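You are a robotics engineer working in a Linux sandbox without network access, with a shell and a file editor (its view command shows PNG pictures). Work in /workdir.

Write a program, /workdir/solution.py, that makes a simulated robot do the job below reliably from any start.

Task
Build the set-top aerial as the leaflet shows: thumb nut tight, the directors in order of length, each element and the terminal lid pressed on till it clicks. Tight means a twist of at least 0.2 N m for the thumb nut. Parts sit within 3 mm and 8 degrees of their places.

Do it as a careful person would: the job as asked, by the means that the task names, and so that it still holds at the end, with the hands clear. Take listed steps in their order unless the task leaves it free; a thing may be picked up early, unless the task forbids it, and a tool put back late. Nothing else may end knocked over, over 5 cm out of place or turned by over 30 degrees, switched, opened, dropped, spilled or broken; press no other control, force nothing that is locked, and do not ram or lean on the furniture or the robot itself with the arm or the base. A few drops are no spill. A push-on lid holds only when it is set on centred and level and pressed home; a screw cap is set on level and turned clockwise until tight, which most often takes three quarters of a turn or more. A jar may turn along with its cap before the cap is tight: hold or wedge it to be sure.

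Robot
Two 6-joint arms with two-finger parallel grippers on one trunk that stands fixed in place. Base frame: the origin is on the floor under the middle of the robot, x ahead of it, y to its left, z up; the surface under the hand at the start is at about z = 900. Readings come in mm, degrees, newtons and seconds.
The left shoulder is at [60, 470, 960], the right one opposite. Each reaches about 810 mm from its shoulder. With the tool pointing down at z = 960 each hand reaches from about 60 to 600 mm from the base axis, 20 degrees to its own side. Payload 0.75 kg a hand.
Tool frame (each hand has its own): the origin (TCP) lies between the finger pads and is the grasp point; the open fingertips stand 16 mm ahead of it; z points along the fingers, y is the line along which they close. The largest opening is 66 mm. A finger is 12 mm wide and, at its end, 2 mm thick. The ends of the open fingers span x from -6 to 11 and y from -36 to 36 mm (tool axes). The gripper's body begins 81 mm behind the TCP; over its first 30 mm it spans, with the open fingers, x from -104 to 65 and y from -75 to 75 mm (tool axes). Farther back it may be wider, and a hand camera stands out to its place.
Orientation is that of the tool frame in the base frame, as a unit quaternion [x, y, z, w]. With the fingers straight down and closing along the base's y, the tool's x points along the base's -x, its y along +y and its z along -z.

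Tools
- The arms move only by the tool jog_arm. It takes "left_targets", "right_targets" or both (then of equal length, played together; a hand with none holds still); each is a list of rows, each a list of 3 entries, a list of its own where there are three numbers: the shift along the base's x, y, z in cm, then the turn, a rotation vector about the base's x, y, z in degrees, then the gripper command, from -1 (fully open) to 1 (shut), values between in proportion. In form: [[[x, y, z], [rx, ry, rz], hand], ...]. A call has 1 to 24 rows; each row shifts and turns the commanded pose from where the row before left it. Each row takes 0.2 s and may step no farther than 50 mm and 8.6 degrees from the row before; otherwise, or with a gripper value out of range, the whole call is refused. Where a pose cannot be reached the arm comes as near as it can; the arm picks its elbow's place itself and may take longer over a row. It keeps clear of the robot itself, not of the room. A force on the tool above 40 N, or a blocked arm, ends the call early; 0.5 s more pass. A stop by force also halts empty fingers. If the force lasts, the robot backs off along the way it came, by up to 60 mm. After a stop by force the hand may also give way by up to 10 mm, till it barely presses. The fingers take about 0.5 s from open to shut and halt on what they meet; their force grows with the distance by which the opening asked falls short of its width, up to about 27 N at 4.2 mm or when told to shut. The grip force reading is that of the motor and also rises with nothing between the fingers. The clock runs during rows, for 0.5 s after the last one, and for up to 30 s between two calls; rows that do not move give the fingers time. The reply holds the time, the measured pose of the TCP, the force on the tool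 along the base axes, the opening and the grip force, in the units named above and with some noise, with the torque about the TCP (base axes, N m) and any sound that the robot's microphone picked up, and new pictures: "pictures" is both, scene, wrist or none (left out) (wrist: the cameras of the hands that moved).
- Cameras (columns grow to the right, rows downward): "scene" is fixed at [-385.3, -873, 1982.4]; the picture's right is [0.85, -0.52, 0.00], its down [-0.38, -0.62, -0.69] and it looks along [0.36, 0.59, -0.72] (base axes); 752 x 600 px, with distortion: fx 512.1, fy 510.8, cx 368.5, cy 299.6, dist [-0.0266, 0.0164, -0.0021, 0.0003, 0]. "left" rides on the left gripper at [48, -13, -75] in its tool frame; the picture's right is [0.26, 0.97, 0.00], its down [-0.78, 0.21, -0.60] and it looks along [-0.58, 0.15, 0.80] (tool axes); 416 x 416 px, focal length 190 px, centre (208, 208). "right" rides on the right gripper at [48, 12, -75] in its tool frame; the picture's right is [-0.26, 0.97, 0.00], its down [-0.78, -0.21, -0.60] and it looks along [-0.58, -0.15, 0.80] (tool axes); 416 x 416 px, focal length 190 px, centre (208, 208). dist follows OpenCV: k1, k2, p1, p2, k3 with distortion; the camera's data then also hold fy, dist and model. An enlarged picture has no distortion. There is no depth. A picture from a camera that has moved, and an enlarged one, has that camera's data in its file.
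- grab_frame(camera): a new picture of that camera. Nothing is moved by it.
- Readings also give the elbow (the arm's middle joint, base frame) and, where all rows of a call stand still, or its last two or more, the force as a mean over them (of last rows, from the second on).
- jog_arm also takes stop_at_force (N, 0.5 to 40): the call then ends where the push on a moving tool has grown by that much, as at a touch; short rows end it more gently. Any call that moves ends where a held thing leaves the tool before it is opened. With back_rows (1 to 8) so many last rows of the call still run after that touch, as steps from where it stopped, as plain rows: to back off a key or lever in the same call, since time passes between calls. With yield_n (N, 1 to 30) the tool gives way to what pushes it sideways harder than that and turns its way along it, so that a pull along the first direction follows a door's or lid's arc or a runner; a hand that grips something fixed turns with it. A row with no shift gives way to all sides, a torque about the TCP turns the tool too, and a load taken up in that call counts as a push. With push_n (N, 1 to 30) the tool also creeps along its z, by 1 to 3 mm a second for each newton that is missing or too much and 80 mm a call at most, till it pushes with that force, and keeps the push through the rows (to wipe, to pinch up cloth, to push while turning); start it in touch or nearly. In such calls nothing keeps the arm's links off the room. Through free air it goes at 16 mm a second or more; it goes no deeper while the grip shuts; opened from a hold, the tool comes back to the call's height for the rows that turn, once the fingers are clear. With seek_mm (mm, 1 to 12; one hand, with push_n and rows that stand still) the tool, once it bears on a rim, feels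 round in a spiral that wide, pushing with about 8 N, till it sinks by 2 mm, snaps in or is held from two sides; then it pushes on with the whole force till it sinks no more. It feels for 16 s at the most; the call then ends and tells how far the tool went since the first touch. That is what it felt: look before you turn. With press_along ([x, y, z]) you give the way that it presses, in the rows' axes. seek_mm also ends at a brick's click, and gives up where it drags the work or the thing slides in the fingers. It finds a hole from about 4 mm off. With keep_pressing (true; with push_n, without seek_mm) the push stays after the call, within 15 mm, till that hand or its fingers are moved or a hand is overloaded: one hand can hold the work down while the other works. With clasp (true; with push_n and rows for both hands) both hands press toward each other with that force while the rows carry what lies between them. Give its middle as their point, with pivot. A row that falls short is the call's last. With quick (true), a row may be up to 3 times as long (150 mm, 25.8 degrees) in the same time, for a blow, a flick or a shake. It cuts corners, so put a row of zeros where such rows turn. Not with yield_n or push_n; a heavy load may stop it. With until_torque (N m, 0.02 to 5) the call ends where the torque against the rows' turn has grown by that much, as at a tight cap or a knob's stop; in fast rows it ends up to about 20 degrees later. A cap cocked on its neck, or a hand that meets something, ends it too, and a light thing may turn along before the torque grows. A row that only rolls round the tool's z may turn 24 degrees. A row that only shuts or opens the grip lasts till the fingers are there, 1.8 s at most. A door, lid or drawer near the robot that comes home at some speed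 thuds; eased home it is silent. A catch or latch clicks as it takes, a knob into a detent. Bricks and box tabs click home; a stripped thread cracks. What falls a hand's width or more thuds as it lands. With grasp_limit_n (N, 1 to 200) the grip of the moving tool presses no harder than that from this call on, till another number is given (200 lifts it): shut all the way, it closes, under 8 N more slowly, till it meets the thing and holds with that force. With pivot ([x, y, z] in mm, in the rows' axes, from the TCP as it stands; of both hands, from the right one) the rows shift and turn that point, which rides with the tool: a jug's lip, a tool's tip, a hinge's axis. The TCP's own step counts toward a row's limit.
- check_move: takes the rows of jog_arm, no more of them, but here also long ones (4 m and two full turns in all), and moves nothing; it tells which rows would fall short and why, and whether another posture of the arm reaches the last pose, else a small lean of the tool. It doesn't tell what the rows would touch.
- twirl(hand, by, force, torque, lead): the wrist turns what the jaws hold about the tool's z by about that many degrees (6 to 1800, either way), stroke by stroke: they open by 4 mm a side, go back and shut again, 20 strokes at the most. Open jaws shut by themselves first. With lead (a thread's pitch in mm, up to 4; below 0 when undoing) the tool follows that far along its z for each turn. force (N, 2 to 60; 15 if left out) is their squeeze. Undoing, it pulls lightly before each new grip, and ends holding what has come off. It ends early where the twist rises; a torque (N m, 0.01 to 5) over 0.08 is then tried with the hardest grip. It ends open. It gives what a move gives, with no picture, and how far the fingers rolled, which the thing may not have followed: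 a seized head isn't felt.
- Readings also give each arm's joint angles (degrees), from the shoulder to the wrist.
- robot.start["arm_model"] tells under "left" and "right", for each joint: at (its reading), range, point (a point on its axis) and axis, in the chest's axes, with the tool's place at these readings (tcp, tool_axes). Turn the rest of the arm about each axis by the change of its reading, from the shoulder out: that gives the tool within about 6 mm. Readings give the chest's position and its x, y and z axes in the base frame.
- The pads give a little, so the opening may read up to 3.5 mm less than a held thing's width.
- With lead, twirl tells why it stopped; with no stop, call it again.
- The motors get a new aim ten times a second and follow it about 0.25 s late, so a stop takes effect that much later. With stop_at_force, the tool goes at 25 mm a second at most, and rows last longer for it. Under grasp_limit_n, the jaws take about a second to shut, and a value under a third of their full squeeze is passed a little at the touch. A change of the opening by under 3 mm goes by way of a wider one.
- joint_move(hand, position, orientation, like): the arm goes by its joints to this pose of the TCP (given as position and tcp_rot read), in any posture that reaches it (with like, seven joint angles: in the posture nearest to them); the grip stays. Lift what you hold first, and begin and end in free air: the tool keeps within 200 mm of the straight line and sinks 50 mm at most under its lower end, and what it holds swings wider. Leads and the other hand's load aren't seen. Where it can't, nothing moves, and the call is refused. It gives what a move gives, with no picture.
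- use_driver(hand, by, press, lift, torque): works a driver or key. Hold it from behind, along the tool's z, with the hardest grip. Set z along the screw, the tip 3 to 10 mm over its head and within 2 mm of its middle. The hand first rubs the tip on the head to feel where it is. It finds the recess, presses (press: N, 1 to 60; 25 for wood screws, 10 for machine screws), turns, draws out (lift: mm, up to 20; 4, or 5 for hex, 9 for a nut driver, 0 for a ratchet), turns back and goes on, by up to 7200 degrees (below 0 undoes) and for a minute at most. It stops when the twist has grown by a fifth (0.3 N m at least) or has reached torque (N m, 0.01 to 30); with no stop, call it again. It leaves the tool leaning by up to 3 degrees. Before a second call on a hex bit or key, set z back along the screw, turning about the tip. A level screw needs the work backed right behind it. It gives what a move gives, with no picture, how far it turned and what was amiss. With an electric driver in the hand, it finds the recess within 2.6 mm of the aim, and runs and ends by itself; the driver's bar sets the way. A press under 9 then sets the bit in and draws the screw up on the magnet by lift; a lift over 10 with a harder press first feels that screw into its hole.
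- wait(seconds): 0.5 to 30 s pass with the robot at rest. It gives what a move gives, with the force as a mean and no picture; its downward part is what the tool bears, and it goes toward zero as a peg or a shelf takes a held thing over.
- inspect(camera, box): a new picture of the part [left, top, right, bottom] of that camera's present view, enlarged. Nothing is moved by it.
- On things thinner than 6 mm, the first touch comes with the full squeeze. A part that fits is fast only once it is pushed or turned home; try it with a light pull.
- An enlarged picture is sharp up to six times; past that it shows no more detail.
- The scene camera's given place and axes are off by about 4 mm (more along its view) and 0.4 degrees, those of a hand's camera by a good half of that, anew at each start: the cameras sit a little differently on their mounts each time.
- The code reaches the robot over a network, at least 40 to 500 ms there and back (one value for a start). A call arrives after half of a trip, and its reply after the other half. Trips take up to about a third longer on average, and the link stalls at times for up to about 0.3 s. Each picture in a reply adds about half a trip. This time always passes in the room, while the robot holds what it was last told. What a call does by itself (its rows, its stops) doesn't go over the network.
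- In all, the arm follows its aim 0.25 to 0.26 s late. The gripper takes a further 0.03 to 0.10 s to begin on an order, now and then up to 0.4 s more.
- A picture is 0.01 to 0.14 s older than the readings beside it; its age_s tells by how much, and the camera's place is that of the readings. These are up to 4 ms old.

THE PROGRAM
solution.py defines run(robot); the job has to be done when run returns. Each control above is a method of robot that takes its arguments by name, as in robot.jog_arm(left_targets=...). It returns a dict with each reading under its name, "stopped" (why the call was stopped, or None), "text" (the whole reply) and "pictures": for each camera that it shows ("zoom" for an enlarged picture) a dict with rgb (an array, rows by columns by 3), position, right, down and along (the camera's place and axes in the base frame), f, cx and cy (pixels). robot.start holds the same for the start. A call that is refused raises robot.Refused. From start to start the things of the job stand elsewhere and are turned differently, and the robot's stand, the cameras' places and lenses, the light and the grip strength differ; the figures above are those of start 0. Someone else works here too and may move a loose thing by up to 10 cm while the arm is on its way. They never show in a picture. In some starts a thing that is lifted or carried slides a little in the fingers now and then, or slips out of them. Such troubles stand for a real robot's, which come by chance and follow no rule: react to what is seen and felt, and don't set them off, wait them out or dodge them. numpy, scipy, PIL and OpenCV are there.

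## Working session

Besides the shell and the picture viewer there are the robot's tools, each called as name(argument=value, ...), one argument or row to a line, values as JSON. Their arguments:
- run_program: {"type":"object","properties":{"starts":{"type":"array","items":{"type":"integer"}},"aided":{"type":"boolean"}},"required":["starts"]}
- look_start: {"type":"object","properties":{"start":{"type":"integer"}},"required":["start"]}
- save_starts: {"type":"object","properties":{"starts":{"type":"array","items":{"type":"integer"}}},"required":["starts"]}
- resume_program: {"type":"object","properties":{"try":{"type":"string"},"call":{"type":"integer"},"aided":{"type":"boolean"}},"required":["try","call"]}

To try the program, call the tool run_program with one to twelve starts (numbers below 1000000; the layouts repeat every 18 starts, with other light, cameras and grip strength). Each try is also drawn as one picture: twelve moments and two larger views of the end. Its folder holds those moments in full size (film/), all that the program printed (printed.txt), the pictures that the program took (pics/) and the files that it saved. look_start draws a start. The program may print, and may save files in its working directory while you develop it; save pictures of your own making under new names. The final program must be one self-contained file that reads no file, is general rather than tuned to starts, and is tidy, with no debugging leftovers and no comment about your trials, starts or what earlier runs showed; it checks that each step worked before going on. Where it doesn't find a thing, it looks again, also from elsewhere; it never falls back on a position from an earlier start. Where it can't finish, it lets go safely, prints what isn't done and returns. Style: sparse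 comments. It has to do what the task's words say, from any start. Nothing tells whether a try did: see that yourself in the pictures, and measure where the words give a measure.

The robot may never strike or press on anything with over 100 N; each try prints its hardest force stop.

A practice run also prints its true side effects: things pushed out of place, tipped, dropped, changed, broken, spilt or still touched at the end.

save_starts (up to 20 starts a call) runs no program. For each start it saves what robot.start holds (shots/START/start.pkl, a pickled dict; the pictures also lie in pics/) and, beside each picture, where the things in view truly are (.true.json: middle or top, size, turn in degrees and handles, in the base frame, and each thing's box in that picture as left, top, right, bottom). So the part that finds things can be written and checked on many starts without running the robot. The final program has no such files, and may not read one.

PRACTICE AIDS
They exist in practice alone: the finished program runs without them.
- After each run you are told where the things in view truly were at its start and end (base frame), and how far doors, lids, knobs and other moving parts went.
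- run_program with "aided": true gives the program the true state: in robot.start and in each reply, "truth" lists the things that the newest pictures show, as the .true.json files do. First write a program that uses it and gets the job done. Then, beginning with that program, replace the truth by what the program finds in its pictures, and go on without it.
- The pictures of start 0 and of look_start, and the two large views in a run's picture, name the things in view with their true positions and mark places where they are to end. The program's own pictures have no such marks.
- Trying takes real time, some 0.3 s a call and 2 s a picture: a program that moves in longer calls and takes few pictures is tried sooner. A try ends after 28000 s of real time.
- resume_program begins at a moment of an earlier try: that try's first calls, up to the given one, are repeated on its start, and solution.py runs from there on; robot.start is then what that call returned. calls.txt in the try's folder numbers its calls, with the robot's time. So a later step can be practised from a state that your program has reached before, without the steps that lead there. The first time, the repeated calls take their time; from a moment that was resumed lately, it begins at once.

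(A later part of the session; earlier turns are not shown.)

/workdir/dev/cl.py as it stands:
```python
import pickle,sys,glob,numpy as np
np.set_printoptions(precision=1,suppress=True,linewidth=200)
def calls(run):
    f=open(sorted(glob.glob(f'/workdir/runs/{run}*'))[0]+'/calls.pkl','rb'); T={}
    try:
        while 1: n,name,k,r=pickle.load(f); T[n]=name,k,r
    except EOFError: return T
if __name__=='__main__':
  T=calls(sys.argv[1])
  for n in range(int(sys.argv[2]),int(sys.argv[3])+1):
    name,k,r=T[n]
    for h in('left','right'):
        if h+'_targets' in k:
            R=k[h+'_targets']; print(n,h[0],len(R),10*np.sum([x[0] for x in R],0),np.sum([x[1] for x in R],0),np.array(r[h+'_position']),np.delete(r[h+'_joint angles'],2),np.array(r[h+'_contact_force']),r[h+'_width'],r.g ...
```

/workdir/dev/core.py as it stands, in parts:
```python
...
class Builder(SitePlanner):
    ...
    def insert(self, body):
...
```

run_program(
  starts=[0,1,2,3,4,5,6,7,8],
  aided=true,
)

```text
start 0: the program ran to its end; ended at 2237 s after 1024 calls; force stops 0; side effects: none; picture: runs/024_start0/film.png
truly, at the start (base frame, mm): aerial foot middle [491.0, -126.0, 923.0], turned -93.0 degrees; mast middle [380.0, -294.0, 963.0], turned 172.0 degrees; boom middle [275.0, -155.0, 907.0], turned -90.0 degrees; thumb nut middle [405.0, -381.0, 907.0], turned 74.0 degrees; reflector middle [405.0, -600.0, 954.0], turned -90.0 degrees; dipole middle [482.0, -547.0, 923.0], turned -95.0 degrees; director middle [425.0, 161.0, 926.0], turned -86.0 degrees; director middle [417.0, 269.0, 926.0], turned -86.0 degrees; director middle [484.0, 90.0, 919.0], turned -85.0 degrees; director middle [422.0, 197.0, 926.0], turned -86.0 degrees; director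 middle [281.0, 69.0, 926.0], turned 3.0 degrees; director middle [420.0, 233.0, 926.0], turned -86.0 degrees; director middle [243.0, 50.0, 911.0], turned -177.0 degrees; terminal lid middle [397.0, -667.0, 908.0], turned 173.0 degrees; director board middle [425.0, 161.0, 912.0], turned -86.0 degrees; fittings board middle [405.0, -520.0, 915.0], turned -90.0 degrees
truly, at the end (base frame, mm): aerial foot middle [425.0, -118.0, 923.0], turned -120.0 degrees; mast middle [424.0, -119.0, 975.0], turned -120.0 degrees; boom middle [448.0, -76.0, 1017.0], turned 61.0 degrees; thumb nut middle [424.0, -120.0, 1031.0], turned -14.0 degrees; reflector middle [346.0, -260.0, 1050.0], turned -119.0 degrees; dipole middle [376.0, -206.0, 1028.0], turned -120.0 degrees; director middle [403.0, -157.0, 1025.0], turned 60.0 degrees; director middle [444.0, -83.0, 1027.0], turned 60.0 degrees; director middle [465.0, -45.0, 1027.0], turned -119.0 degrees; director middle [486.0, -6.0, 1030.0], turned 59.0 degrees; director middle [399.0, 364.0, 911.0], turned -51.0 degrees; director middle [419.0, 232.0, 926.0], turned -86.0 degrees; director middle [243.0, 50.0, 911.0], turned -177.0 degrees; terminal lid middle [376.0, -206.0, 1045.0], turned -120.0 degrees; fittings board middle [405.0, -519.0, 915.0], turned -90.0 degrees; director board middle [425.0, 160.0, 912.0], turned -86.0 degrees
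Trying again: the green is not on its seat.
Trying again: the green is nowhere to be seen.
Trying again: the green is nowhere to be seen.
Trying again: the green is nowhere to be seen.
Trying again: the green is nowhere to be seen.
Stopped: the green is nowhere to be seen. Not done: green, blue, purple, white.
calls 1024 real 2415 cpu 201 mem 387

start 1: the program ran to its end; ended at 1248 s after 705 calls; force stops 0; side effects: none; picture: runs/024_start1/film.png
truly, at the start (base frame, mm): aerial foot middle [460.0, -178.0, 923.0], turned -95.0 degrees; mast middle [410.0, -350.0, 911.0], turned -169.0 degrees; boom middle [264.0, -139.0, 907.0], turned -94.0 degrees; thumb nut middle [324.0, -143.0, 907.0], turned 48.0 degrees; reflector middle [405.0, -600.0, 954.0], turned -90.0 degrees; dipole middle [405.0, -540.0, 930.0], turned -90.0 degrees; director middle [409.0, 162.0, 926.0], turned -88.0 degrees; director middle [343.0, 330.0, 911.0], turned -42.0 degrees; director middle [411.0, 90.0, 926.0], turned -88.0 degrees; director middle [232.0, 98.0, 911.0], turned -7.0 degrees; director middle [473.0, 16.0, 911.0], turned 80.0 degrees; director middle [407.0, 234.0, 926.0], turned -88.0 degrees; director middle [410.0, 126.0, 926.0], turned -88.0 degrees; terminal lid middle [344.0, -480.0, 916.0], turned 2.0 degrees; director board middle [409.0, 162.0, 912.0], turned -88.0 degrees; fittings board middle [405.0, -520.0, 915.0], turned -90.0 degrees
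truly, at the end (base frame, mm): aerial foot middle [396.0, -118.0, 923.0], turned -136.0 degrees; mast middle [397.0, -118.0, 975.0], turned -136.0 degrees; boom middle [434.0, -83.0, 1015.0], turned 44.0 degrees; thumb nut middle [398.0, -117.0, 1031.0], turned -137.0 degrees; reflector middle [348.0, -364.0, 920.0], turned 8.0 degrees; dipole middle [405.0, -540.0, 930.0], turned -90.0 degrees; director middle [409.0, 162.0, 926.0], turned -88.0 degrees; director middle [343.0, 330.0, 911.0], turned -42.0 degrees; director middle [411.0, 90.0, 926.0], turned -88.0 degrees; director middle [232.0, 98.0, 911.0], turned -7.0 degrees; director middle [524.0, 323.0, 912.0], turned 105.0 degrees; director middle [407.0, 234.0, 926.0], turned -88.0 degrees; director middle [410.0, 126.0, 926.0], turned -88.0 degrees; terminal lid middle [341.0, -480.0, 916.0], turned 3.0 degrees; fittings board middle [405.0, -520.0, 915.0], turned -90.0 degrees; director board middle [409.0, 162.0, 912.0], turned -88.0 degrees
Trying again: the nut is not where it was.
Trying again: the reflector does not go onto its seat.
Trying again: the reflector does not line up with its seat.
Trying again: no grasp serves for the lid.
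Trying again: no grasp serves for the lid.
Trying again: no grasp serves for the lid.
Stopped: no grasp serves for the lid. Not done: reflector, dipole, lid, red, orange, yellow, green, blue, purple, white.
calls 705 real 1538 cpu 140 mem 361

start 2: the program ran to its end; ended at 407 s after 190 calls; force stops 0; side effects: none; picture: runs/024_start2/film.png
truly, at the start (base frame, mm): aerial foot middle [532.0, 41.0, 923.0], turned -103.0 degrees; mast middle [517.0, -136.0, 963.0], turned 33.0 degrees; boom middle [285.0, 43.0, 907.0], turned -89.0 degrees; thumb nut middle [306.0, -306.0, 909.0], turned 94.0 degrees; reflector middle [455.0, -400.0, 954.0], turned -90.0 degrees; dipole middle [455.0, -340.0, 930.0], turned -90.0 degrees; director middle [350.0, 44.0, 911.0], turned 161.0 degrees; director middle [405.0, 537.0, 911.0], turned -156.0 degrees; director middle [468.0, 284.0, 926.0], turned -86.0 degrees; director middle [461.0, 392.0, 926.0], turned -86.0 degrees; director middle [471.0, 248.0, 926.0], turned -86.0 degrees; director middle [459.0, 427.0, 926.0], turned -86.0 degrees; director middle [349.0, 233.0, 911.0], turned 175.0 degrees; terminal lid middle [316.0, -232.0, 916.0], turned 176.0 degrees; director board middle [464.0, 356.0, 912.0], turned -86.0 degrees; fittings board middle [455.0, -320.0, 915.0], turned -90.0 degrees
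truly, at the end (base frame, mm): aerial foot middle [358.0, 77.0, 923.0], turned -90.0 degrees; mast middle [358.0, 77.0, 975.0], turned 89.0 degrees; boom middle [285.0, 43.0, 907.0], turned -89.0 degrees; thumb nut middle [306.0, -306.0, 909.0], turned 94.0 degrees; reflector middle [455.0, -400.0, 954.0], turned -90.0 degrees; dipole middle [455.0, -340.0, 930.0], turned -90.0 degrees; director middle [469.0, 534.0, 912.0], turned -155.0 degrees; director middle [404.0, 539.0, 912.0], turned -156.0 degrees; director middle [468.0, 284.0, 926.0], turned -86.0 degrees; director middle [461.0, 392.0, 926.0], turned -86.0 degrees; director middle [471.0, 248.0, 926.0], turned -86.0 degrees; director middle [459.0, 427.0, 926.0], turned -86.0 degrees; director middle [363.0, 508.0, 911.0], turned 159.0 degrees; terminal lid middle [316.0, -232.0, 916.0], turned 176.0 degrees; lid middle [490.0, -555.0, 1110.0], turned -90.0 degrees; enamel mug middle [370.0, -555.0, 940.0], turned -180.0 degrees
Trying again: no free spot for the boom.
Trying again: no free spot for the boom.
Trying again: no free spot for the boom.
Trying again: no free spot for the boom.
Trying again: no free spot for the boom.
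Stopped: no free spot for the boom. Not done: boom, nut, reflector, dipole, lid, red, orange, yellow, green, blue, purple, white, tightening the nut.
calls 190 real 585 cpu 92 mem 377

start 3: the program ran to its end; ended at 265 s after 159 calls; force stops 0; side effects: none; picture: runs/024_start3/film.png
truly, at the start (base frame, mm): aerial foot middle [512.0, -100.0, 923.0], turned -93.0 degrees; mast middle [445.0, -434.0, 971.0], turned 30.0 degrees; boom middle [319.0, -75.0, 907.0], turned -90.0 degrees; thumb nut middle [417.0, -335.0, 907.0], turned -131.0 degrees; reflector middle [431.0, -554.0, 954.0], turned -89.0 degrees; dipole middle [431.0, -494.0, 930.0], turned -89.0 degrees; director middle [489.0, 241.0, 926.0], turned -85.0 degrees; director middle [326.0, 213.0, 911.0], turned 170.0 degrees; director middle [495.0, 169.0, 926.0], turned -85.0 degrees; director middle [485.0, 277.0, 926.0], turned -85.0 degrees; director middle [445.0, 418.0, 911.0], turned -77.0 degrees; director middle [482.0, 313.0, 926.0], turned -85.0 degrees; director middle [372.0, 5.0, 912.0], turned -24.0 degrees; terminal lid middle [521.0, -290.0, 908.0], turned 96.0 degrees; director board middle [489.0, 241.0, 912.0], turned -85.0 degrees
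truly, at the end (base frame, mm): aerial foot middle [512.0, -100.0, 923.0], turned -93.0 degrees; mast middle [445.0, -434.0, 971.0], turned 30.0 degrees; boom middle [319.0, -75.0, 907.0], turned -90.0 degrees; thumb nut middle [417.0, -335.0, 907.0], turned -131.0 degrees; reflector middle [431.0, -554.0, 954.0], turned -89.0 degrees; dipole middle [431.0, -494.0, 930.0], turned -89.0 degrees; director middle [489.0, 241.0, 926.0], turned -85.0 degrees; director middle [346.0, 295.0, 911.0], turned 178.0 degrees; director middle [495.0, 169.0, 926.0], turned -85.0 degrees; director middle [485.0, 277.0, 926.0], turned -85.0 degrees; director middle [324.0, 412.0, 911.0], turned 157.0 degrees; terminal lid middle [521.0, -290.0, 908.0], turned 96.0 degrees; fittings board middle [431.0, -474.0, 915.0], turned -89.0 degrees; director board middle [489.0, 241.0, 912.0], turned -85.0 degrees; lid middle [490.0, -705.0, 1110.0], turned -90.0 degrees; enamel mug middle [370.0, -705.0, 940.0], turned -180.0 degrees
Trying again: no free spot for the boom.
Trying again: no free spot for the boom.
Trying again: no free spot for the boom.
Trying again: no free spot for the boom.
Trying again: no free spot for the boom.
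Trying again: no free spot for the boom.
Trying again: no free spot for the boom.
Trying again: no free spot for the boom.
Trying again: no free spot for the boom.
Trying again: no free spot for the boom.
Trying again: no free spot for the boom.
Trying again: no free spot for the boom.
Trying again: no free spot for the boom.
Trying again: no free spot for the boom.
Trying again: no free spot for the boom.
Trying again: no free spot for the boom.
Trying again: no free spot for the boom.
Trying again: no free spot for the boom.
Trying again: no free spot for the boom.
Trying again: no free spot for the boom.
Trying again: no free spot for the boom.
Trying again: no free spot for the boom.
Trying again: no free spot for the boom.
Trying again: no free spot for the boom.
Trying again: no free spot for the boom.
Trying again: no free spot for the boom.
Trying again: no free spot for the boom.
Trying again: no free spot for the boom.
Trying again: no free spot for the boom.
Trying again: no free spot for the boom.
Trying again: no free spot for the boom.
Trying again: no free spot for the boom.
Trying again: no free spot for the boom.
Trying again: no free spot for the boom.
Trying again: no free spot for the boom.
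Stopped: no free spot for the boom. Not done: mast, boom, nut, reflector, dipole, lid, red, orange, yellow, green, blue, purple, white, tightening the nut.
calls 159 real 590 cpu 152 mem 362

start 4: the program ran to its end; ended at 1319 s after 703 calls; force stops 0; side effects: none; picture: runs/024_start4/film.png
truly, at the start (base frame, mm): aerial foot middle [455.0, -132.0, 923.0], turned 176.0 degrees; mast middle [461.0, -329.0, 963.0], turned -87.0 degrees; boom middle [274.0, -101.0, 907.0], turned -90.0 degrees; thumb nut middle [474.0, -271.0, 907.0], turned -20.0 degrees; reflector middle [405.0, -550.0, 954.0], turned -90.0 degrees; dipole middle [383.0, -466.0, 924.0], turned 89.0 degrees; director middle [420.0, 220.0, 926.0], turned -90.0 degrees; director middle [420.0, 328.0, 926.0], turned -90.0 degrees; director middle [420.0, 148.0, 926.0], turned -90.0 degrees; director middle [277.0, 206.0, 911.0], turned -14.0 degrees; director middle [458.0, 104.0, 919.0], turned -98.0 degrees; director middle [402.0, 424.0, 911.0], turned 66.0 degrees; director middle [307.0, 31.0, 911.0], turned -55.0 degrees; terminal lid middle [408.0, -399.0, 916.0], turned 180.0 degrees; director board middle [420.0, 220.0, 912.0], turned -90.0 degrees; flat screwdriver middle [677.0, 287.0, 912.0], turned 32.0 degrees
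truly, at the end (base frame, mm): aerial foot middle [396.0, -136.0, 923.0], turned -122.0 degrees; mast middle [395.0, -137.0, 975.0], turned -122.0 degrees; boom middle [420.0, -95.0, 1017.0], turned 58.0 degrees; thumb nut middle [394.0, -137.0, 1031.0], turned -48.0 degrees; reflector middle [308.0, -274.0, 1050.0], turned -123.0 degrees; dipole middle [341.0, -221.0, 1027.0], turned -122.0 degrees; director middle [371.0, -173.0, 1025.0], turned 58.0 degrees; director middle [370.0, 305.0, 919.0], turned -45.0 degrees; director middle [420.0, 148.0, 926.0], turned -90.0 degrees; director middle [381.0, 383.0, 912.0], turned 117.0 degrees; director middle [458.0, 105.0, 919.0], turned -98.0 degrees; director middle [404.0, 423.0, 911.0], turned 66.0 degrees; director middle [374.0, 60.0, 911.0], turned -121.0 degrees; terminal lid middle [341.0, -221.0, 1045.0], turned 58.0 degrees; fittings board middle [405.0, -470.0, 915.0], turned -90.0 degrees; director board middle [420.0, 220.0, 912.0], turned -90.0 degrees
Trying again: no grasp serves for the orange.
Trying again: no grasp serves for the orange.
Trying again: no grasp serves for the orange.
Trying again: no grasp serves for the orange.
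Trying again: no grasp serves for the orange.
Stopped: no grasp serves for the orange. Not done: orange, yellow, green, blue, purple, white.
calls 703 real 1626 cpu 141 mem 381

start 5: the program ran to its end; ended at 319 s after 195 calls; force stops 0; side effects: none; picture: runs/024_start5/film.png
truly, at the start (base frame, mm): aerial foot middle [583.0, -43.0, 923.0], turned -114.0 degrees; mast middle [451.0, -293.0, 971.0], turned -1.0 degrees; boom middle [361.0, 115.0, 907.0], turned -87.0 degrees; thumb nut middle [386.0, -303.0, 911.0], turned 143.0 degrees; reflector middle [529.0, -434.0, 954.0], turned -92.0 degrees; dipole middle [531.0, -374.0, 930.0], turned -92.0 degrees; director middle [530.0, 346.0, 926.0], turned -89.0 degrees; director middle [543.0, 152.0, 911.0], turned 108.0 degrees; director middle [504.0, 296.0, 919.0], turned -86.0 degrees; director middle [529.0, 382.0, 926.0], turned -89.0 degrees; director middle [533.0, 238.0, 926.0], turned -89.0 degrees; director middle [494.0, 503.0, 913.0], turned 40.0 degrees; director middle [338.0, 118.0, 909.0], turned -168.0 degrees; terminal lid middle [515.0, -285.0, 916.0], turned 47.0 degrees; director board middle [530.0, 346.0, 912.0], turned -89.0 degrees; fittings board middle [532.0, -354.0, 915.0], turned -92.0 degrees
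truly, at the end (base frame, mm): aerial foot middle [583.0, -43.0, 923.0], turned -114.0 degrees; mast middle [451.0, -293.0, 971.0], turned -1.0 degrees; boom middle [361.0, 115.0, 907.0], turned -87.0 degrees; thumb nut middle [386.0, -303.0, 911.0], turned 143.0 degrees; reflector middle [529.0, -434.0, 954.0], turned -92.0 degrees; dipole middle [531.0, -374.0, 930.0], turned -92.0 degrees; director middle [530.0, 346.0, 926.0], turned -89.0 degrees; director middle [412.0, 512.0, 911.0], turned -132.0 degrees; director middle [504.0, 296.0, 919.0], turned -86.0 degrees; director middle [529.0, 382.0, 926.0], turned -89.0 degrees; director middle [533.0, 238.0, 926.0], turned -89.0 degrees; director middle [494.0, 503.0, 913.0], turned 40.0 degrees; director middle [564.0, 529.0, 911.0], turned 48.0 degrees; terminal lid middle [515.0, -285.0, 916.0], turned 47.0 degrees; lid middle [540.0, -605.0, 1110.0], turned -90.0 degrees; director board middle [530.0, 346.0, 912.0], turned -89.0 degrees
Trying again: no free spot for the boom.
Trying again: no free spot for the boom.
Trying again: no free spot for the boom.
Trying again: no free spot for the boom.
Trying again: no free spot for the boom.
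Trying again: no free spot for the boom.
Trying again: no free spot for the boom.
Trying again: no free spot for the boom.
Trying again: no free spot for the boom.
Trying again: no free spot for the boom.
Trying again: no free spot for the boom.
Trying again: no free spot for the boom.
Trying again: no free spot for the boom.
Trying again: no free spot for the boom.
Trying again: no free spot for the boom.
Trying again: no free spot for the boom.
Trying again: no free spot for the boom.
Trying again: no free spot for the boom.
Trying again: no free spot for the boom.
Trying again: no free spot for the boom.
Trying again: no free spot for the boom.
Trying again: no free spot for the boom.
Trying again: no free spot for the boom.
Trying again: no free spot for the boom.
Trying again: no free spot for the boom.
Trying again: no free spot for the boom.
Trying again: no free spot for the boom.
Trying again: no free spot for the boom.
Trying again: no free spot for the boom.
Trying again: no free spot for the boom.
Trying again: no free spot for the boom.
Trying again: no free spot for the boom.
Trying again: no free spot for the boom.
Trying again: no free spot for the boom.
Trying again: no free spot for the boom.
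Stopped: no free spot for the boom. Not done: mast, boom, nut, reflector, dipole, lid, red, orange, yellow, green, blue, purple, white, tightening the nut.
calls 195 real 609 cpu 137 mem 361

start 6: the program ran to its end; ended at 281 s after 157 calls; force stops 0; side effects: none; picture: runs/024_start6/film.png
truly, at the start (base frame, mm): aerial foot middle [489.0, 177.0, 923.0], turned -84.0 degrees; mast middle [398.0, -209.0, 971.0], turned -24.0 degrees; boom middle [275.0, 145.0, 907.0], turned -90.0 degrees; thumb nut middle [487.0, -364.0, 907.0], turned -13.0 degrees; reflector middle [405.0, -300.0, 954.0], turned -90.0 degrees; dipole middle [307.0, -65.0, 916.0], turned -30.0 degrees; director middle [427.0, 477.0, 926.0], turned -86.0 degrees; director middle [375.0, 617.0, 911.0], turned -67.0 degrees; director middle [255.0, 283.0, 911.0], turned -3.0 degrees; director middle [425.0, 513.0, 926.0], turned -86.0 degrees; director middle [339.0, 292.0, 911.0], turned -162.0 degrees; director middle [422.0, 549.0, 926.0], turned -86.0 degrees; director middle [338.0, 412.0, 919.0], turned -81.0 degrees; terminal lid middle [475.0, -47.0, 908.0], turned 63.0 degrees; lid middle [440.0, -455.0, 1110.0], turned -90.0 degrees; kettle lid middle [328.0, -605.0, 1037.0], turned 180.0 degrees
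truly, at the end (base frame, mm): aerial foot middle [489.0, 177.0, 923.0], turned -84.0 degrees; mast middle [398.0, -209.0, 971.0], turned -24.0 degrees; boom middle [275.0, 145.0, 907.0], turned -90.0 degrees; thumb nut middle [487.0, -364.0, 907.0], turned -13.0 degrees; reflector middle [405.0, -300.0, 954.0], turned -90.0 degrees; dipole middle [536.0, 629.0, 915.0], turned -170.0 degrees; director middle [375.0, 617.0, 911.0], turned -67.0 degrees; director middle [255.0, 283.0, 911.0], turned -3.0 degrees; director middle [339.0, 292.0, 911.0], turned -162.0 degrees; director middle [422.0, 549.0, 926.0], turned -86.0 degrees; director middle [338.0, 412.0, 919.0], turned -81.0 degrees; terminal lid middle [475.0, -47.0, 908.0], turned 63.0 degrees; enamel mug middle [320.0, -455.0, 940.0], turned -180.0 degrees; water bottle middle [440.0, -455.0, 1006.0], turned -90.0 degrees; kettle lid middle [328.0, -605.0, 1037.0], turned 180.0 degrees; stove kettle middle [345.0, -605.0, 1012.0], turned 180.0 degrees
Trying again: no grasp serves for the yellow.
Trying again: no grasp serves for the yellow.
Trying again: no grasp serves for the yellow.
Trying again: no grasp serves for the yellow.
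Trying again: no grasp serves for the yellow.
Trying again: no grasp serves for the yellow.
Trying again: no grasp serves for the yellow.
Trying again: no grasp serves for the yellow.
Trying again: no grasp serves for the yellow.
Trying again: no grasp serves for the yellow.
Trying again: no grasp serves for the yellow.
Trying again: no grasp serves for the yellow.
Trying again: no grasp serves for the yellow.
Trying again: no grasp serves for the yellow.
Trying again: no grasp serves for the yellow.
Trying again: no grasp serves for the yellow.
Trying again: no grasp serves for the yellow.
Trying again: no grasp serves for the yellow.
Trying again: no grasp serves for the yellow.
Trying again: no grasp serves for the yellow.
Trying again: no grasp serves for the yellow.
Trying again: no grasp serves for the yellow.
Trying again: no grasp serves for the yellow.
Trying again: no grasp serves for the yellow.
Trying again: no grasp serves for the yellow.
Trying again: no grasp serves for the yellow.
Trying again: no grasp serves for the yellow.
Trying again: no grasp serves for the yellow.
Trying again: no grasp serves for the yellow.
Trying again: no grasp serves for the yellow.
Trying again: no grasp serves for the yellow.
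Trying again: no grasp serves for the yellow.
Trying again: no grasp serves for the yellow.
Trying again: no grasp serves for the yellow.
Trying again: no grasp serves for the yellow.
Stopped: no grasp serves for the yellow. Not done: mast, boom, nut, reflector, dipole, lid, red, orange, yellow, green, blue, purple, white, tightening the nut.
calls 157 real 582 cpu 146 mem 364

start 7: the program ran to its end; ended at 2424 s after 1121 calls; force stops 0; side effects: none; picture: runs/024_start7/film.png
truly, at the start (base frame, mm): aerial foot middle [487.0, -80.0, 923.0], turned 89.0 degrees; mast middle [387.0, -614.0, 963.0], turned 172.0 degrees; boom middle [275.0, -105.0, 907.0], turned -90.0 degrees; thumb nut middle [447.0, -262.0, 907.0], turned 73.0 degrees; reflector middle [405.0, -550.0, 954.0], turned -90.0 degrees; dipole middle [336.0, -208.0, 915.0], turned -2.0 degrees; director middle [420.0, 220.0, 926.0], turned -90.0 degrees; director middle [420.0, 328.0, 926.0], turned -90.0 degrees; director middle [297.0, 171.0, 911.0], turned -5.0 degrees; director middle [376.0, 414.0, 911.0], turned -95.0 degrees; director middle [489.0, 136.0, 920.0], turned 98.0 degrees; director middle [420.0, 292.0, 926.0], turned -90.0 degrees; director middle [297.0, 30.0, 911.0], turned 95.0 degrees; terminal lid middle [405.0, -320.0, 908.0], turned -114.0 degrees; director board middle [420.0, 220.0, 912.0], turned -90.0 degrees; flat screwdriver middle [677.0, 287.0, 912.0], turned 32.0 degrees
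truly, at the end (base frame, mm): aerial foot middle [378.0, -125.0, 923.0], turned 73.0 degrees; mast middle [378.0, -126.0, 975.0], turned -107.0 degrees; boom middle [393.0, -79.0, 1017.0], turned 72.0 degrees; thumb nut middle [379.0, -127.0, 1031.0], turned 81.0 degrees; reflector middle [330.0, -280.0, 1050.0], turned -106.0 degrees; dipole middle [349.0, -221.0, 1028.0], turned -109.0 degrees; director middle [420.0, 220.0, 926.0], turned -90.0 degrees; director middle [420.0, 328.0, 926.0], turned -90.0 degrees; director middle [278.0, 266.0, 911.0], turned 166.0 degrees; director middle [376.0, 414.0, 911.0], turned -95.0 degrees; director middle [537.0, 409.0, 911.0], turned -178.0 degrees; director middle [420.0, 292.0, 926.0], turned -90.0 degrees; director middle [502.0, 437.0, 911.0], turned -163.0 degrees; terminal lid middle [349.0, -221.0, 1046.0], turned 72.0 degrees; director board middle [420.0, 220.0, 912.0], turned -90.0 degrees; flat screwdriver middle [677.0, 287.0, 912.0], turned 32.0 degrees
Trying again: the foot is nowhere to be seen.
Trying again: the reflector does not line up with its seat.
Trying again: the lid sits badly in the fingers.
Trying again: the lid sits badly in the fingers.
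Trying again: the lid does not line up with its seat.
Trying again: the lid is not on its seat.
CUT
calls 1121 real 2711 cpu 220 mem 397

start 8: the program ran to its end; ended at 601 s after 331 calls; force stops 0; side effects: none; picture: runs/024_start8/film.png
truly, at the start (base frame, mm): aerial foot middle [561.0, -184.0, 923.0], turned 95.0 degrees; mast middle [375.0, -510.0, 971.0], turned 114.0 degrees; boom middle [366.0, -134.0, 907.0], turned -91.0 degrees; reflector middle [497.0, -589.0, 954.0], turned -88.0 degrees; dipole middle [405.0, -242.0, 915.0], turned -160.0 degrees; director middle [520.0, 170.0, 926.0], turned -90.0 degrees; director middle [520.0, 278.0, 926.0], turned -90.0 degrees; director middle [520.0, 98.0, 926.0], turned -90.0 degrees; director middle [471.0, 355.0, 911.0], turned 110.0 degrees; director middle [440.0, 52.0, 919.0], turned -98.0 degrees; director middle [520.0, 242.0, 926.0], turned -90.0 degrees; director middle [520.0, 134.0, 926.0], turned -90.0 degrees; terminal lid middle [458.0, -511.0, 916.0], turned -118.0 degrees; enamel mug middle [420.0, -755.0, 940.0], turned -180.0 degrees; kettle lid middle [428.0, -905.0, 1037.0], turned 180.0 degrees; lid middle [540.0, -755.0, 1110.0], turned -90.0 degrees
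truly, at the end (base frame, mm): aerial foot middle [561.0, -184.0, 923.0], turned 95.0 degrees; mast middle [375.0, -510.0, 971.0], turned 114.0 degrees; boom middle [366.0, -134.0, 907.0], turned -91.0 degrees; thumb nut middle [592.0, -361.0, 907.0], turned -84.0 degrees; reflector middle [497.0, -589.0, 954.0], turned -88.0 degrees; dipole middle [481.0, -453.0, 924.0], turned -159.0 degrees; director middle [520.0, 170.0, 926.0], turned -90.0 degrees; director middle [520.0, 278.0, 926.0], turned -90.0 degrees; director middle [516.0, -382.0, 911.0], turned -175.0 degrees; director middle [470.0, 354.0, 911.0], turned 110.0 degrees; director middle [390.0, 286.0, 911.0], turned 168.0 degrees; director middle [520.0, 242.0, 926.0], turned -90.0 degrees; director middle [520.0, 134.0, 926.0], turned -90.0 degrees; terminal lid middle [458.0, -511.0, 916.0], turned -118.0 degrees; fittings board middle [493.0, -509.0, 915.0], turned -88.0 degrees; director board middle [520.0, 170.0, 912.0], turned -90.0 degrees
Trying again: no free spot for the boom.
Trying again: no free spot for the boom.
Trying again: no free spot for the boom.
Trying again: no free spot for the boom.
Trying again: no free spot for the boom.
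Trying again: no free spot for the boom.
Trying again: no free spot for the boom.
Trying again: no free spot for the boom.
Trying again: no free spot for the boom.
Trying again: no free spot for the boom.
Trying again: no free spot for the boom.
Trying again: no free spot for the boom.
Trying again: no free spot for the boom.
Trying again: no free spot for the boom.
Trying again: no free spot for the boom.
Trying again: no free spot for the boom.
Trying again: no free spot for the boom.
Trying again: no free spot for the boom.
Trying again: no free spot for the boom.
Trying again: no free spot for the boom.
Trying again: no free spot for the boom.
Trying again: no free spot for the boom.
Trying again: no free spot for the boom.
Trying again: no free spot for the boom.
Trying again: no free spot for the boom.
Trying again: no free spot for the boom.
Trying again: no free spot for the boom.
Trying again: no free spot for the boom.
Trying again: no free spot for the boom.
Trying again: no free spot for the boom.
Trying again: no free spot for the boom.
Trying again: no free spot for the boom.
Trying again: no free spot for the boom.
Trying again: no free spot for the boom.
Trying again: no free spot for the boom.
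Stopped: no free spot for the boom. Not done: mast, boom, nut, reflector, dipole, lid, red, orange, yellow, green, blue, purple, white, tightening the nut.
calls 331 real 780 cpu 149 mem 358
```

```bash
cd /workdir; sort -k2 -n tmp/mem.txt | head -1; grep -h '^==' runs/024_start0/log.txt | cut -c4- | sed 's/fit_part_//; s/ cpu.*//' | tr '\n' ';'; python - <<'E'
import sys; sys.path.insert(0,'dev')
from cl import *
T=calls('024_start0'); import collections
c=collections.defaultdict(list)
for n,(name,k,r) in T.items(): c[name].append(r['real'])
print({k:(len(v),round(sum(v))) for k,v in c.items()})
E
n=$(grep '^== fit_part_green' runs/024_start0/log.txt | cut -d' ' -f4); dev/lg 024_start0 $((n+28)) $((n+85)) | cut -c1-150
```

```text
set_foot call 51 time 101 real 250;mast call 97 time 225 real 425;boom call 128 time 279 real 472;nut call 166 time 359 real 545;tighten call 193 time 411 real 587;reflector call 328 time 697 real 888;dipole call 359 time 754 real 939;lid call 392 time 821 real 1007;red call 426 time 890 real 1070;orange call 490 time 1004 real 1180;yellow call 539 time 1107 real 1285;green call 592 time 1201 real 1391;{'jog_arm': (694, 1781), 'grab_frame': (26, 16), 'inspect': (271, 156), 'wait': (33, 54)}
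620 < hand_over green  -> 5 
620 > insert green
628 < feel green [v625 v628] -> (486.2 -8.3 1051.3 y60 t1.2) s0.48 [d[0.2 0.6 1.8] y60 t2.0] 
628 < track boom [v625 v628] -> True (448.5 -76.9 1010.5 y60 t1.4) s0.62 [d[ 0.5 -0. 1.5] y60 t1.0] 
628 < watch green -> True (486.2 -8.4 1051.3 y60 t1.1) s0.48 [d[0.2 0.6 1.8] y60 t2.0] 
633 < feel green [v630 v633] -> (490.1 -6.9 1038.2 y60 t1.9) s0.55 [d[0.2 0.1 2.2] y60 t2.0] 
633 < track boom [v630 v633] -> True (449.5 -75.2 1010.6 y60 t1.3) s0.50 [d[1.4 1.7 1.6] y60 t1.0] 
633 < watch green -> True (490.1 -6.9 1038.3 y60 t1.9) s0.54 [d[0.1 0. 2.3] y60 t2.0] 
638 < lower green (481.9 -2.4 1037.6 y-33 t129.7) -> True (489.1 -5.3 1027.3 y60 t1.5) s0.54 [d[ 1. -0.3 1.8] y60 t2.0] 
644 < press green 9 -> False (484.1 1.7 1022.1 y63 t5.1) s0.54 [d[ 0.3 -0.2 2.6] y63 t5.0] 
646 < feel green [v645 v646] -> (484.4 1.5 1021.6 y63 t5.4) s0.58 [d[ 1.6 -0.4 2.1] y63 t5.0] 
646 < track boom [v645 v646] -> False (449.4 -75.0 1010.2 y60 t1.4) s0.49 [d[ 2.3 -5.2 4.2] y63 t3.0] 
646 > find_aerial 
646 > locate foot
650 < examine foot [] -> True (425.3 -119.9 901.6 y60 t0.4) s0.46 [d[ 0.5 -1.9 2.6] y-120 t0.0] 
653 < track mast [v651 v653] -> True (425.0 -119.8 914.8 y61 t1.3) s0.49 [d[ 0.4 -2.5 2.8] y-117 t2.0] 
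653 < review mast -> True 
657 < track boom [v655 v657] -> False (447.3 -73.4 1010.3 y61 t1.0) s0.49 [d[ 0.3 -2.5 3.8] y64 t2.0] 
657 < review boom -> False 
657 < watch green -> False (483.0 1.4 1023.3 y63 t5.5) s0.58 [d[ 1.2 -0.5 1.8] y63 t5.0] 2s
662 < feel green [v659 v662] -> (488.0 -6.2 1040.9 y60 t0.9) s0.55 [d[ 1. -0.2 1.4] y60 t2.0] 
662 < track boom [v659 v662] -> True (448.6 -76.2 1010.0 y61 t1.5) s0.53 [d[ 0.5 -0.4 1. ] y61 t1.0] 
662 < watch green -> True (487.9 -6.3 1040.9 y60 t0.8) s0.55 [d[ 0.9 -0.3 1.4] y60 t2.0] 
667 < lower green (478.7 -2.4 1037.9 y-32 t129.7) -> True (487.8 -6.2 1028.3 y61 t1.3) s0.55 [d[ 0.8 -0.2 1.3] y61 t2.0] 
673 < press green 9 -> False (485.7 0.2 1022.3 y65 t4.9) s0.55 [d[0.9 0.3 1.8] y65 t4.0] 
677 < feel green [v674 v677] -> (485.5 0.0 1022.0 y65 t5.1) s0.54 [d[0.7 0.1 1. ] y65 t4.0] 
677 < track boom [v674 v677] -> True (446.7 -76.7 1008.7 y61 t0.9) s0.37 [d[-1.3 -5.6 2.7] y63 t2.0] 
677 < watch green -> True (485.3 0.0 1022.0 y65 t5.0) s0.54 [d[0.5 0.1 1. ] y65 t4.0] sort: cannot read: tmp/mem.txt: No such file or directory
```

```bash
cd /workdir; python dev/cl.py 024_start0 636 644 | cut -c1-170;  dev/lg 024_start0 678 720 | cut -c1-140; for s in 0 4 7 1; do grep -E -B1 '^< *press ' runs/024_start$s/log.txt | grep -E '^<' | cut -c1-75 | head -12; grep -E 'heard' runs/024_start$s/log.txt | cut -c1-110; done
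```

```text
636 l 1 [ 0.6 -3.2  2.2] [-0.5 -0.  -0.4] [ 486.4    2.  1043.9] [  53.7   28.3   65.8  -28.9   43.5 -144.6] [ 4.1 -6.3  0.2] 17.2   
637 l 5 [  0.1   0.8 -27.9] [2.  1.4 0.2] [ 485.1    3.2 1035.7] [  53.7   28.2   67.2  -29.1   42.8 -144.2] [ 1.2 -3.7  2.8] 17.2   
638 l 3 [-0.  -0.1 -4.5] [ 0. -0.  0.] [ 485.4    4.1 1031.4] [  53.7   28.3   68.1  -29.9   42.  -143.2] [ 1.9 -2.5  4.3] 17.2   
639 l 3 [ -4.8   1.6 -10.3] [0.6 1.8 0.4] [ 485.6    7.9 1025.9] [  53.4   28.2   68.7  -29.5   42.3 -142.3] [1.7 0.4 6.7] 17.2   
640 l 3 [ -1.7   4.3 -11.6] [0.1 2.2 1.4] [ 484.5    9.2 1025.4] [  53.2   28.    69.   -28.5   42.3 -141.8] [ 5.6 -4.8 12.5] 17.2   
641 l 3 [-3.   1.9 -6.5] [-0.6  2.1  0.8] [ 482.7   10.6 1024.9] [  53.    27.6   69.3  -26.8   42.5 -141.4] [ 9.  -9.2 14.6] 17.2   
642 l 3 [-3.8  2.1 -6.2] [-0.8  2.5  1.3] [ 481.1   11.8 1024.2] [  52.7   27.4   69.3  -25.    42.9 -141.2] [ 10.3 -11.5  16.7] 17.2   
643 l 3 [ 5.6 -1.2 26.1] [-2.4 -2.6 -0.3] [ 480.7   11.4 1026.1] [  52.7   27.2   69.4  -24.8   42.7 -141.4] [ 7.4 -7.8  6.1] 17.2   
644 l 3 [-0.4 -0.4  1.9] [-0.2 -0.2 -0.2] [ 480.7   11.2 1026.5] [  52.7   27.1   69.7  -25.    42.3 -141.3] [ 6.6 -7.9  6.1] 17.2   
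680 < feel green [v679 v680] -> (487.6 -4.4 1040.9 y61 t1.3) s0.45 [d[ 0.5 -0.4 1.4] y61 t3.0] 
680 < track boom [v679 v680] -> True (448.4 -77.0 1010.4 y61 t1.3) s0.61 [d[ 0.4 -1.2 1.4] y61 t1.0] 
680 < watch green -> True (487.6 -4.4 1041.0 y61 t1.3) s0.45 [d[ 0.5 -0.5 1.5] y61 t3.0] 
685 < lower green (479.6 -3.4 1038.0 y-32 t130.3) -> True (488.4 -7.4 1029.7 y61 t1.3) s0.45 [d[ 0.3 -0.5 1.2] y61 t2.0] 
691 < press green 9 -> False (485.5 0.1 1022.1 y65 t5.4) s0.45 [d[0.7 0.2 2. ] y64 t5.0] 
693 < feel green [v692 v693] -> (485.8 -0.0 1021.5 y64 t5.8) s0.52 [d[1.1 0. 1. ] y64 t5.0] 
693 < track boom [v692 v693] -> True (446.9 -76.4 1008.7 y61 t1.1) s0.36 [d[-1. -5.3 2.7] y62 t2.0] 
693 < watch green -> True (485.6 0.0 1021.6 y65 t5.8) s0.52 [d[0.8 0.1 1. ] y64 t5.0] 
696 < feel green [v695 v696] -> (487.4 -7.1 1043.6 y61 t1.3) s0.47 [d[ 0.4 -0.1 1.5] y61 t3.0] 
696 < track boom [v695 v696] -> True (448.3 -76.7 1010.3 y61 t1.3) s0.61 [d[ 0.2 -0.8 1.3] y61 t1.0] 
696 < watch green -> True (487.3 -7.1 1043.6 y61 t1.3) s0.46 [d[ 0.3 -0.2 1.6] y61 t3.0] 
700 < lower green (480.0 -1.7 1038.0 y-32 t130.2) -> False (488.4 -6.9 1035.7 y61 t1.0) s0.46 [d[0.4 0.1 1.7] y61 t2.0] 
704 < press green 5 -> False (488.7 -2.7 1022.8 y62 t3.2) s0.46 [d[ 0.8 -0.7 1.8] y62 t3.0] 
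707 < feel green [v705 v707] -> (488.7 -2.8 1022.9 y62 t3.9) s0.48 [d[ 0.9 -0.8 1.9] y62 t3.0] 
707 < track boom [v705 v707] -> True (450.0 -73.0 1007.6 y61 t1.6) s0.60 [d[ 0.1 -0.9 1.1] y61 t2.0] 
707 < watch green -> True (488.8 -2.8 1022.8 y62 t3.9) s0.43 [d[ 1. -0.9 1.8] y62 t3.0] 
709 < insert green -> (488.8 -2.8 1022.8 y62 t3.9) s0.43 [d[ 3. 3.1 -4.2] y59 t1.0] 8s
713 < track green [v711 v713] -> True (487.1 -6.3 1026.6 y59 t1.2) s0.52 [d[ 1.1 -0.3 -0.4] y59 t1.0] 
713 < review green -> True 
713 > withdraw 
713 > locate green
716 < examine green [] -> False (487.1 -6.3 1026.6 y59 t1.2) s0.52 [d[ 1.1 -0.3 -0.4] y59 t1.0] 2s
<  press reflector 9 -> True (340.1 -258.7 1021.0 y59 t2.2) s0.50 [true d[ 
<  press dipole 9 -> True (374.0 -206.7 1022.4 y59 t1.4) s0.36 [true d[-0.1
<  press lid 5 -> True (374.4 -206.9 1044.9 y58 t1.7) s0.42 [true d[ 0.5 -0
<  press red 9 -> True (402.1 -157.6 1024.7 y59 t2.5) s0.52 [true d[ 0.  -0
<  press red 15 -> True (401.7 -158.2 1022.7 y59 t2.6) s0.59 [true d[-0.4 -
<  press orange 9 -> True (445.1 -84.7 1025.6 y60 t0.7) s0.48 [true d[ 1.1 
<  press yellow 9 -> True (468.2 -41.1 1022.9 y62 t3.1) s0.53 [true d[ 0.3 
<  press yellow 15 -> True (469.7 -42.6 1022.2 y61 t0.7) s0.58 [true d[ 0.7
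<  press green 9 -> False (484.1 1.7 1022.1 y63 t5.1) s0.54 [true d[ 0.3 -0
<  press green 9 -> False (485.7 0.2 1022.3 y65 t4.9) s0.55 [true d[0.9 0.3
<  press green 9 -> False (485.5 0.1 1022.1 y65 t5.4) s0.45 [true d[0.7 0.2
<  press green 5 -> False (488.7 -2.7 1022.8 y62 t3.2) s0.46 [true d[ 0.8 -
#355 jog_  R [343.1 -253.4 1067.3] F[-0.9 -3.0 3.5] w11.0/27.2   ['heard: snap']
#388 jog_  R [370.1 -200.9 1042.3] F[-0.5 -1.9 8.5] w31.3/27.4   ['heard: snap']
#422 jog_  R [366.2 -199.1 1057.5] F[-2.4 -4.9 8.8] w32.7/26.7   ['heard: snap']
#472 jog_  R [390.7 -147.8 1035.2] F[1.9 0.2 11.0] w16.8/26.9   ['heard: snap']
#475 jog_  R [390.7 -147.4 1036.4] F[-1.2 -2.0 -0.9] w32.9/0.1   ['heard: pop']
#486 jog_  R [397.1 -152.6 1039.5] F[0.5 1.3 6.8] w16.8/27.7   ['heard: snap']
#535 jog_  R [431.9 -73.7 1035.0] F[-2.6 -7.2 1.3] w17.0/27.1   ['heard: snap']
#571 jog_  L [464.8 -30.3 1027.4] F[2.5 -2.8 13.2] w16.7/27.3   ['heard: snap']
#573 jog_  L [464.3 -30.9 1028.6] F[5.3 -7.2 8.5] w16.8/27.5   ['heard: pop']
#588 jog_  L [464.8 -33.1 1030.4] F[2.4 -1.2 7.2] w17.0/27.9   ['heard: snap']
<  press reflector 5 -> False (307.6 -271.0 1028.5 y58 t1.1) s0.46 [true d[
<  press reflector 9 -> True (303.4 -271.8 1022.0 y57 t3.5) s0.52 [true d[-
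<  press dipole 9 -> True (338.8 -221.9 1022.3 y58 t1.8) s0.47 [true d[-3.3
<  press lid 9 -> False (330.7 -220.3 1046.2 y58 t5.6) s0.36 [true d[-3.2  
<  press lid 9 -> True (336.0 -220.9 1043.1 y58 t1.6) s0.39 [true d[-3.   1
<  press red 9 -> True (365.5 -172.6 1023.9 y57 t1.5) s0.35 [true d[-4.6  1
#420 jog_  R [312.3 -274.2 1067.1] F[-1.2 -1.7 4.5] w11.0/32.5   ['heard: snap']
#455 jog_  R [336.4 -220.6 1039.3] F[2.2 1.1 3.4] w31.3/33.1   ['heard: snap']
#518 jog_  R [333.2 -220.1 1061.7] F[-0.3 -2.3 11.7] w32.8/33.0   ['heard: snap']
#570 jog_  R [368.4 -174.2 1041.2] F[2.2 0.1 9.6] w16.9/33.1   ['heard: snap']
<  press reflector 9 -> False (329.5 -282.6 1020.0 y74 t4.9) s0.42 [true d[
<  press reflector 9 -> True (329.2 -289.2 1016.6 y75 t5.3) s0.45 [true d[ 
<  press dipole 9 -> False (346.8 -218.8 1018.8 y71 t6.3) s0.42 [true d[ 2.
<  press dipole 9 -> False (341.0 -223.3 1025.8 y68 t5.6) s0.43 [true d[ 2.
<  press dipole 9 -> False (337.8 -228.0 1025.5 y68 t4.4) s0.42 [true d[ 2.
<  press dipole 9 -> True (345.2 -219.0 1017.6 y72 t3.8) s0.40 [true d[ 2.3
<  press lid 9 -> False (342.1 -224.5 1045.4 y72 t1.5) s0.41 [true d[-1.  -
<  press lid 5 -> False (341.5 -219.8 1047.4 y70 t2.7) s0.33 [true d[0.6 2.
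#684 jog_  R [320.5 -290.2 1058.3] F[-1.2 -1.0 23.9] w17.0/33.3   ['heard: snap']
#767 jog_  R [344.7 -227.6 1038.0] F[11.4 4.9 10.2] w31.0/32.9   ['heard: snap']
<  press reflector 9 -> False (281.0 -227.6 1027.5 y43 t1.7) s0.42 [true d[
<  press reflector 9 -> False (280.2 -226.2 1027.0 y43 t1.7) s0.47 [true d[
<  press reflector 9 -> False (277.4 -232.1 1020.6 y44 t3.8) s0.46 [true d[
<  press reflector 9 -> False (279.1 -226.0 1027.0 y43 t2.1) s0.44 [true d[
<  press reflector 9 -> False (281.1 -225.9 1026.9 y45 t1.0) s0.44 [true d[
```

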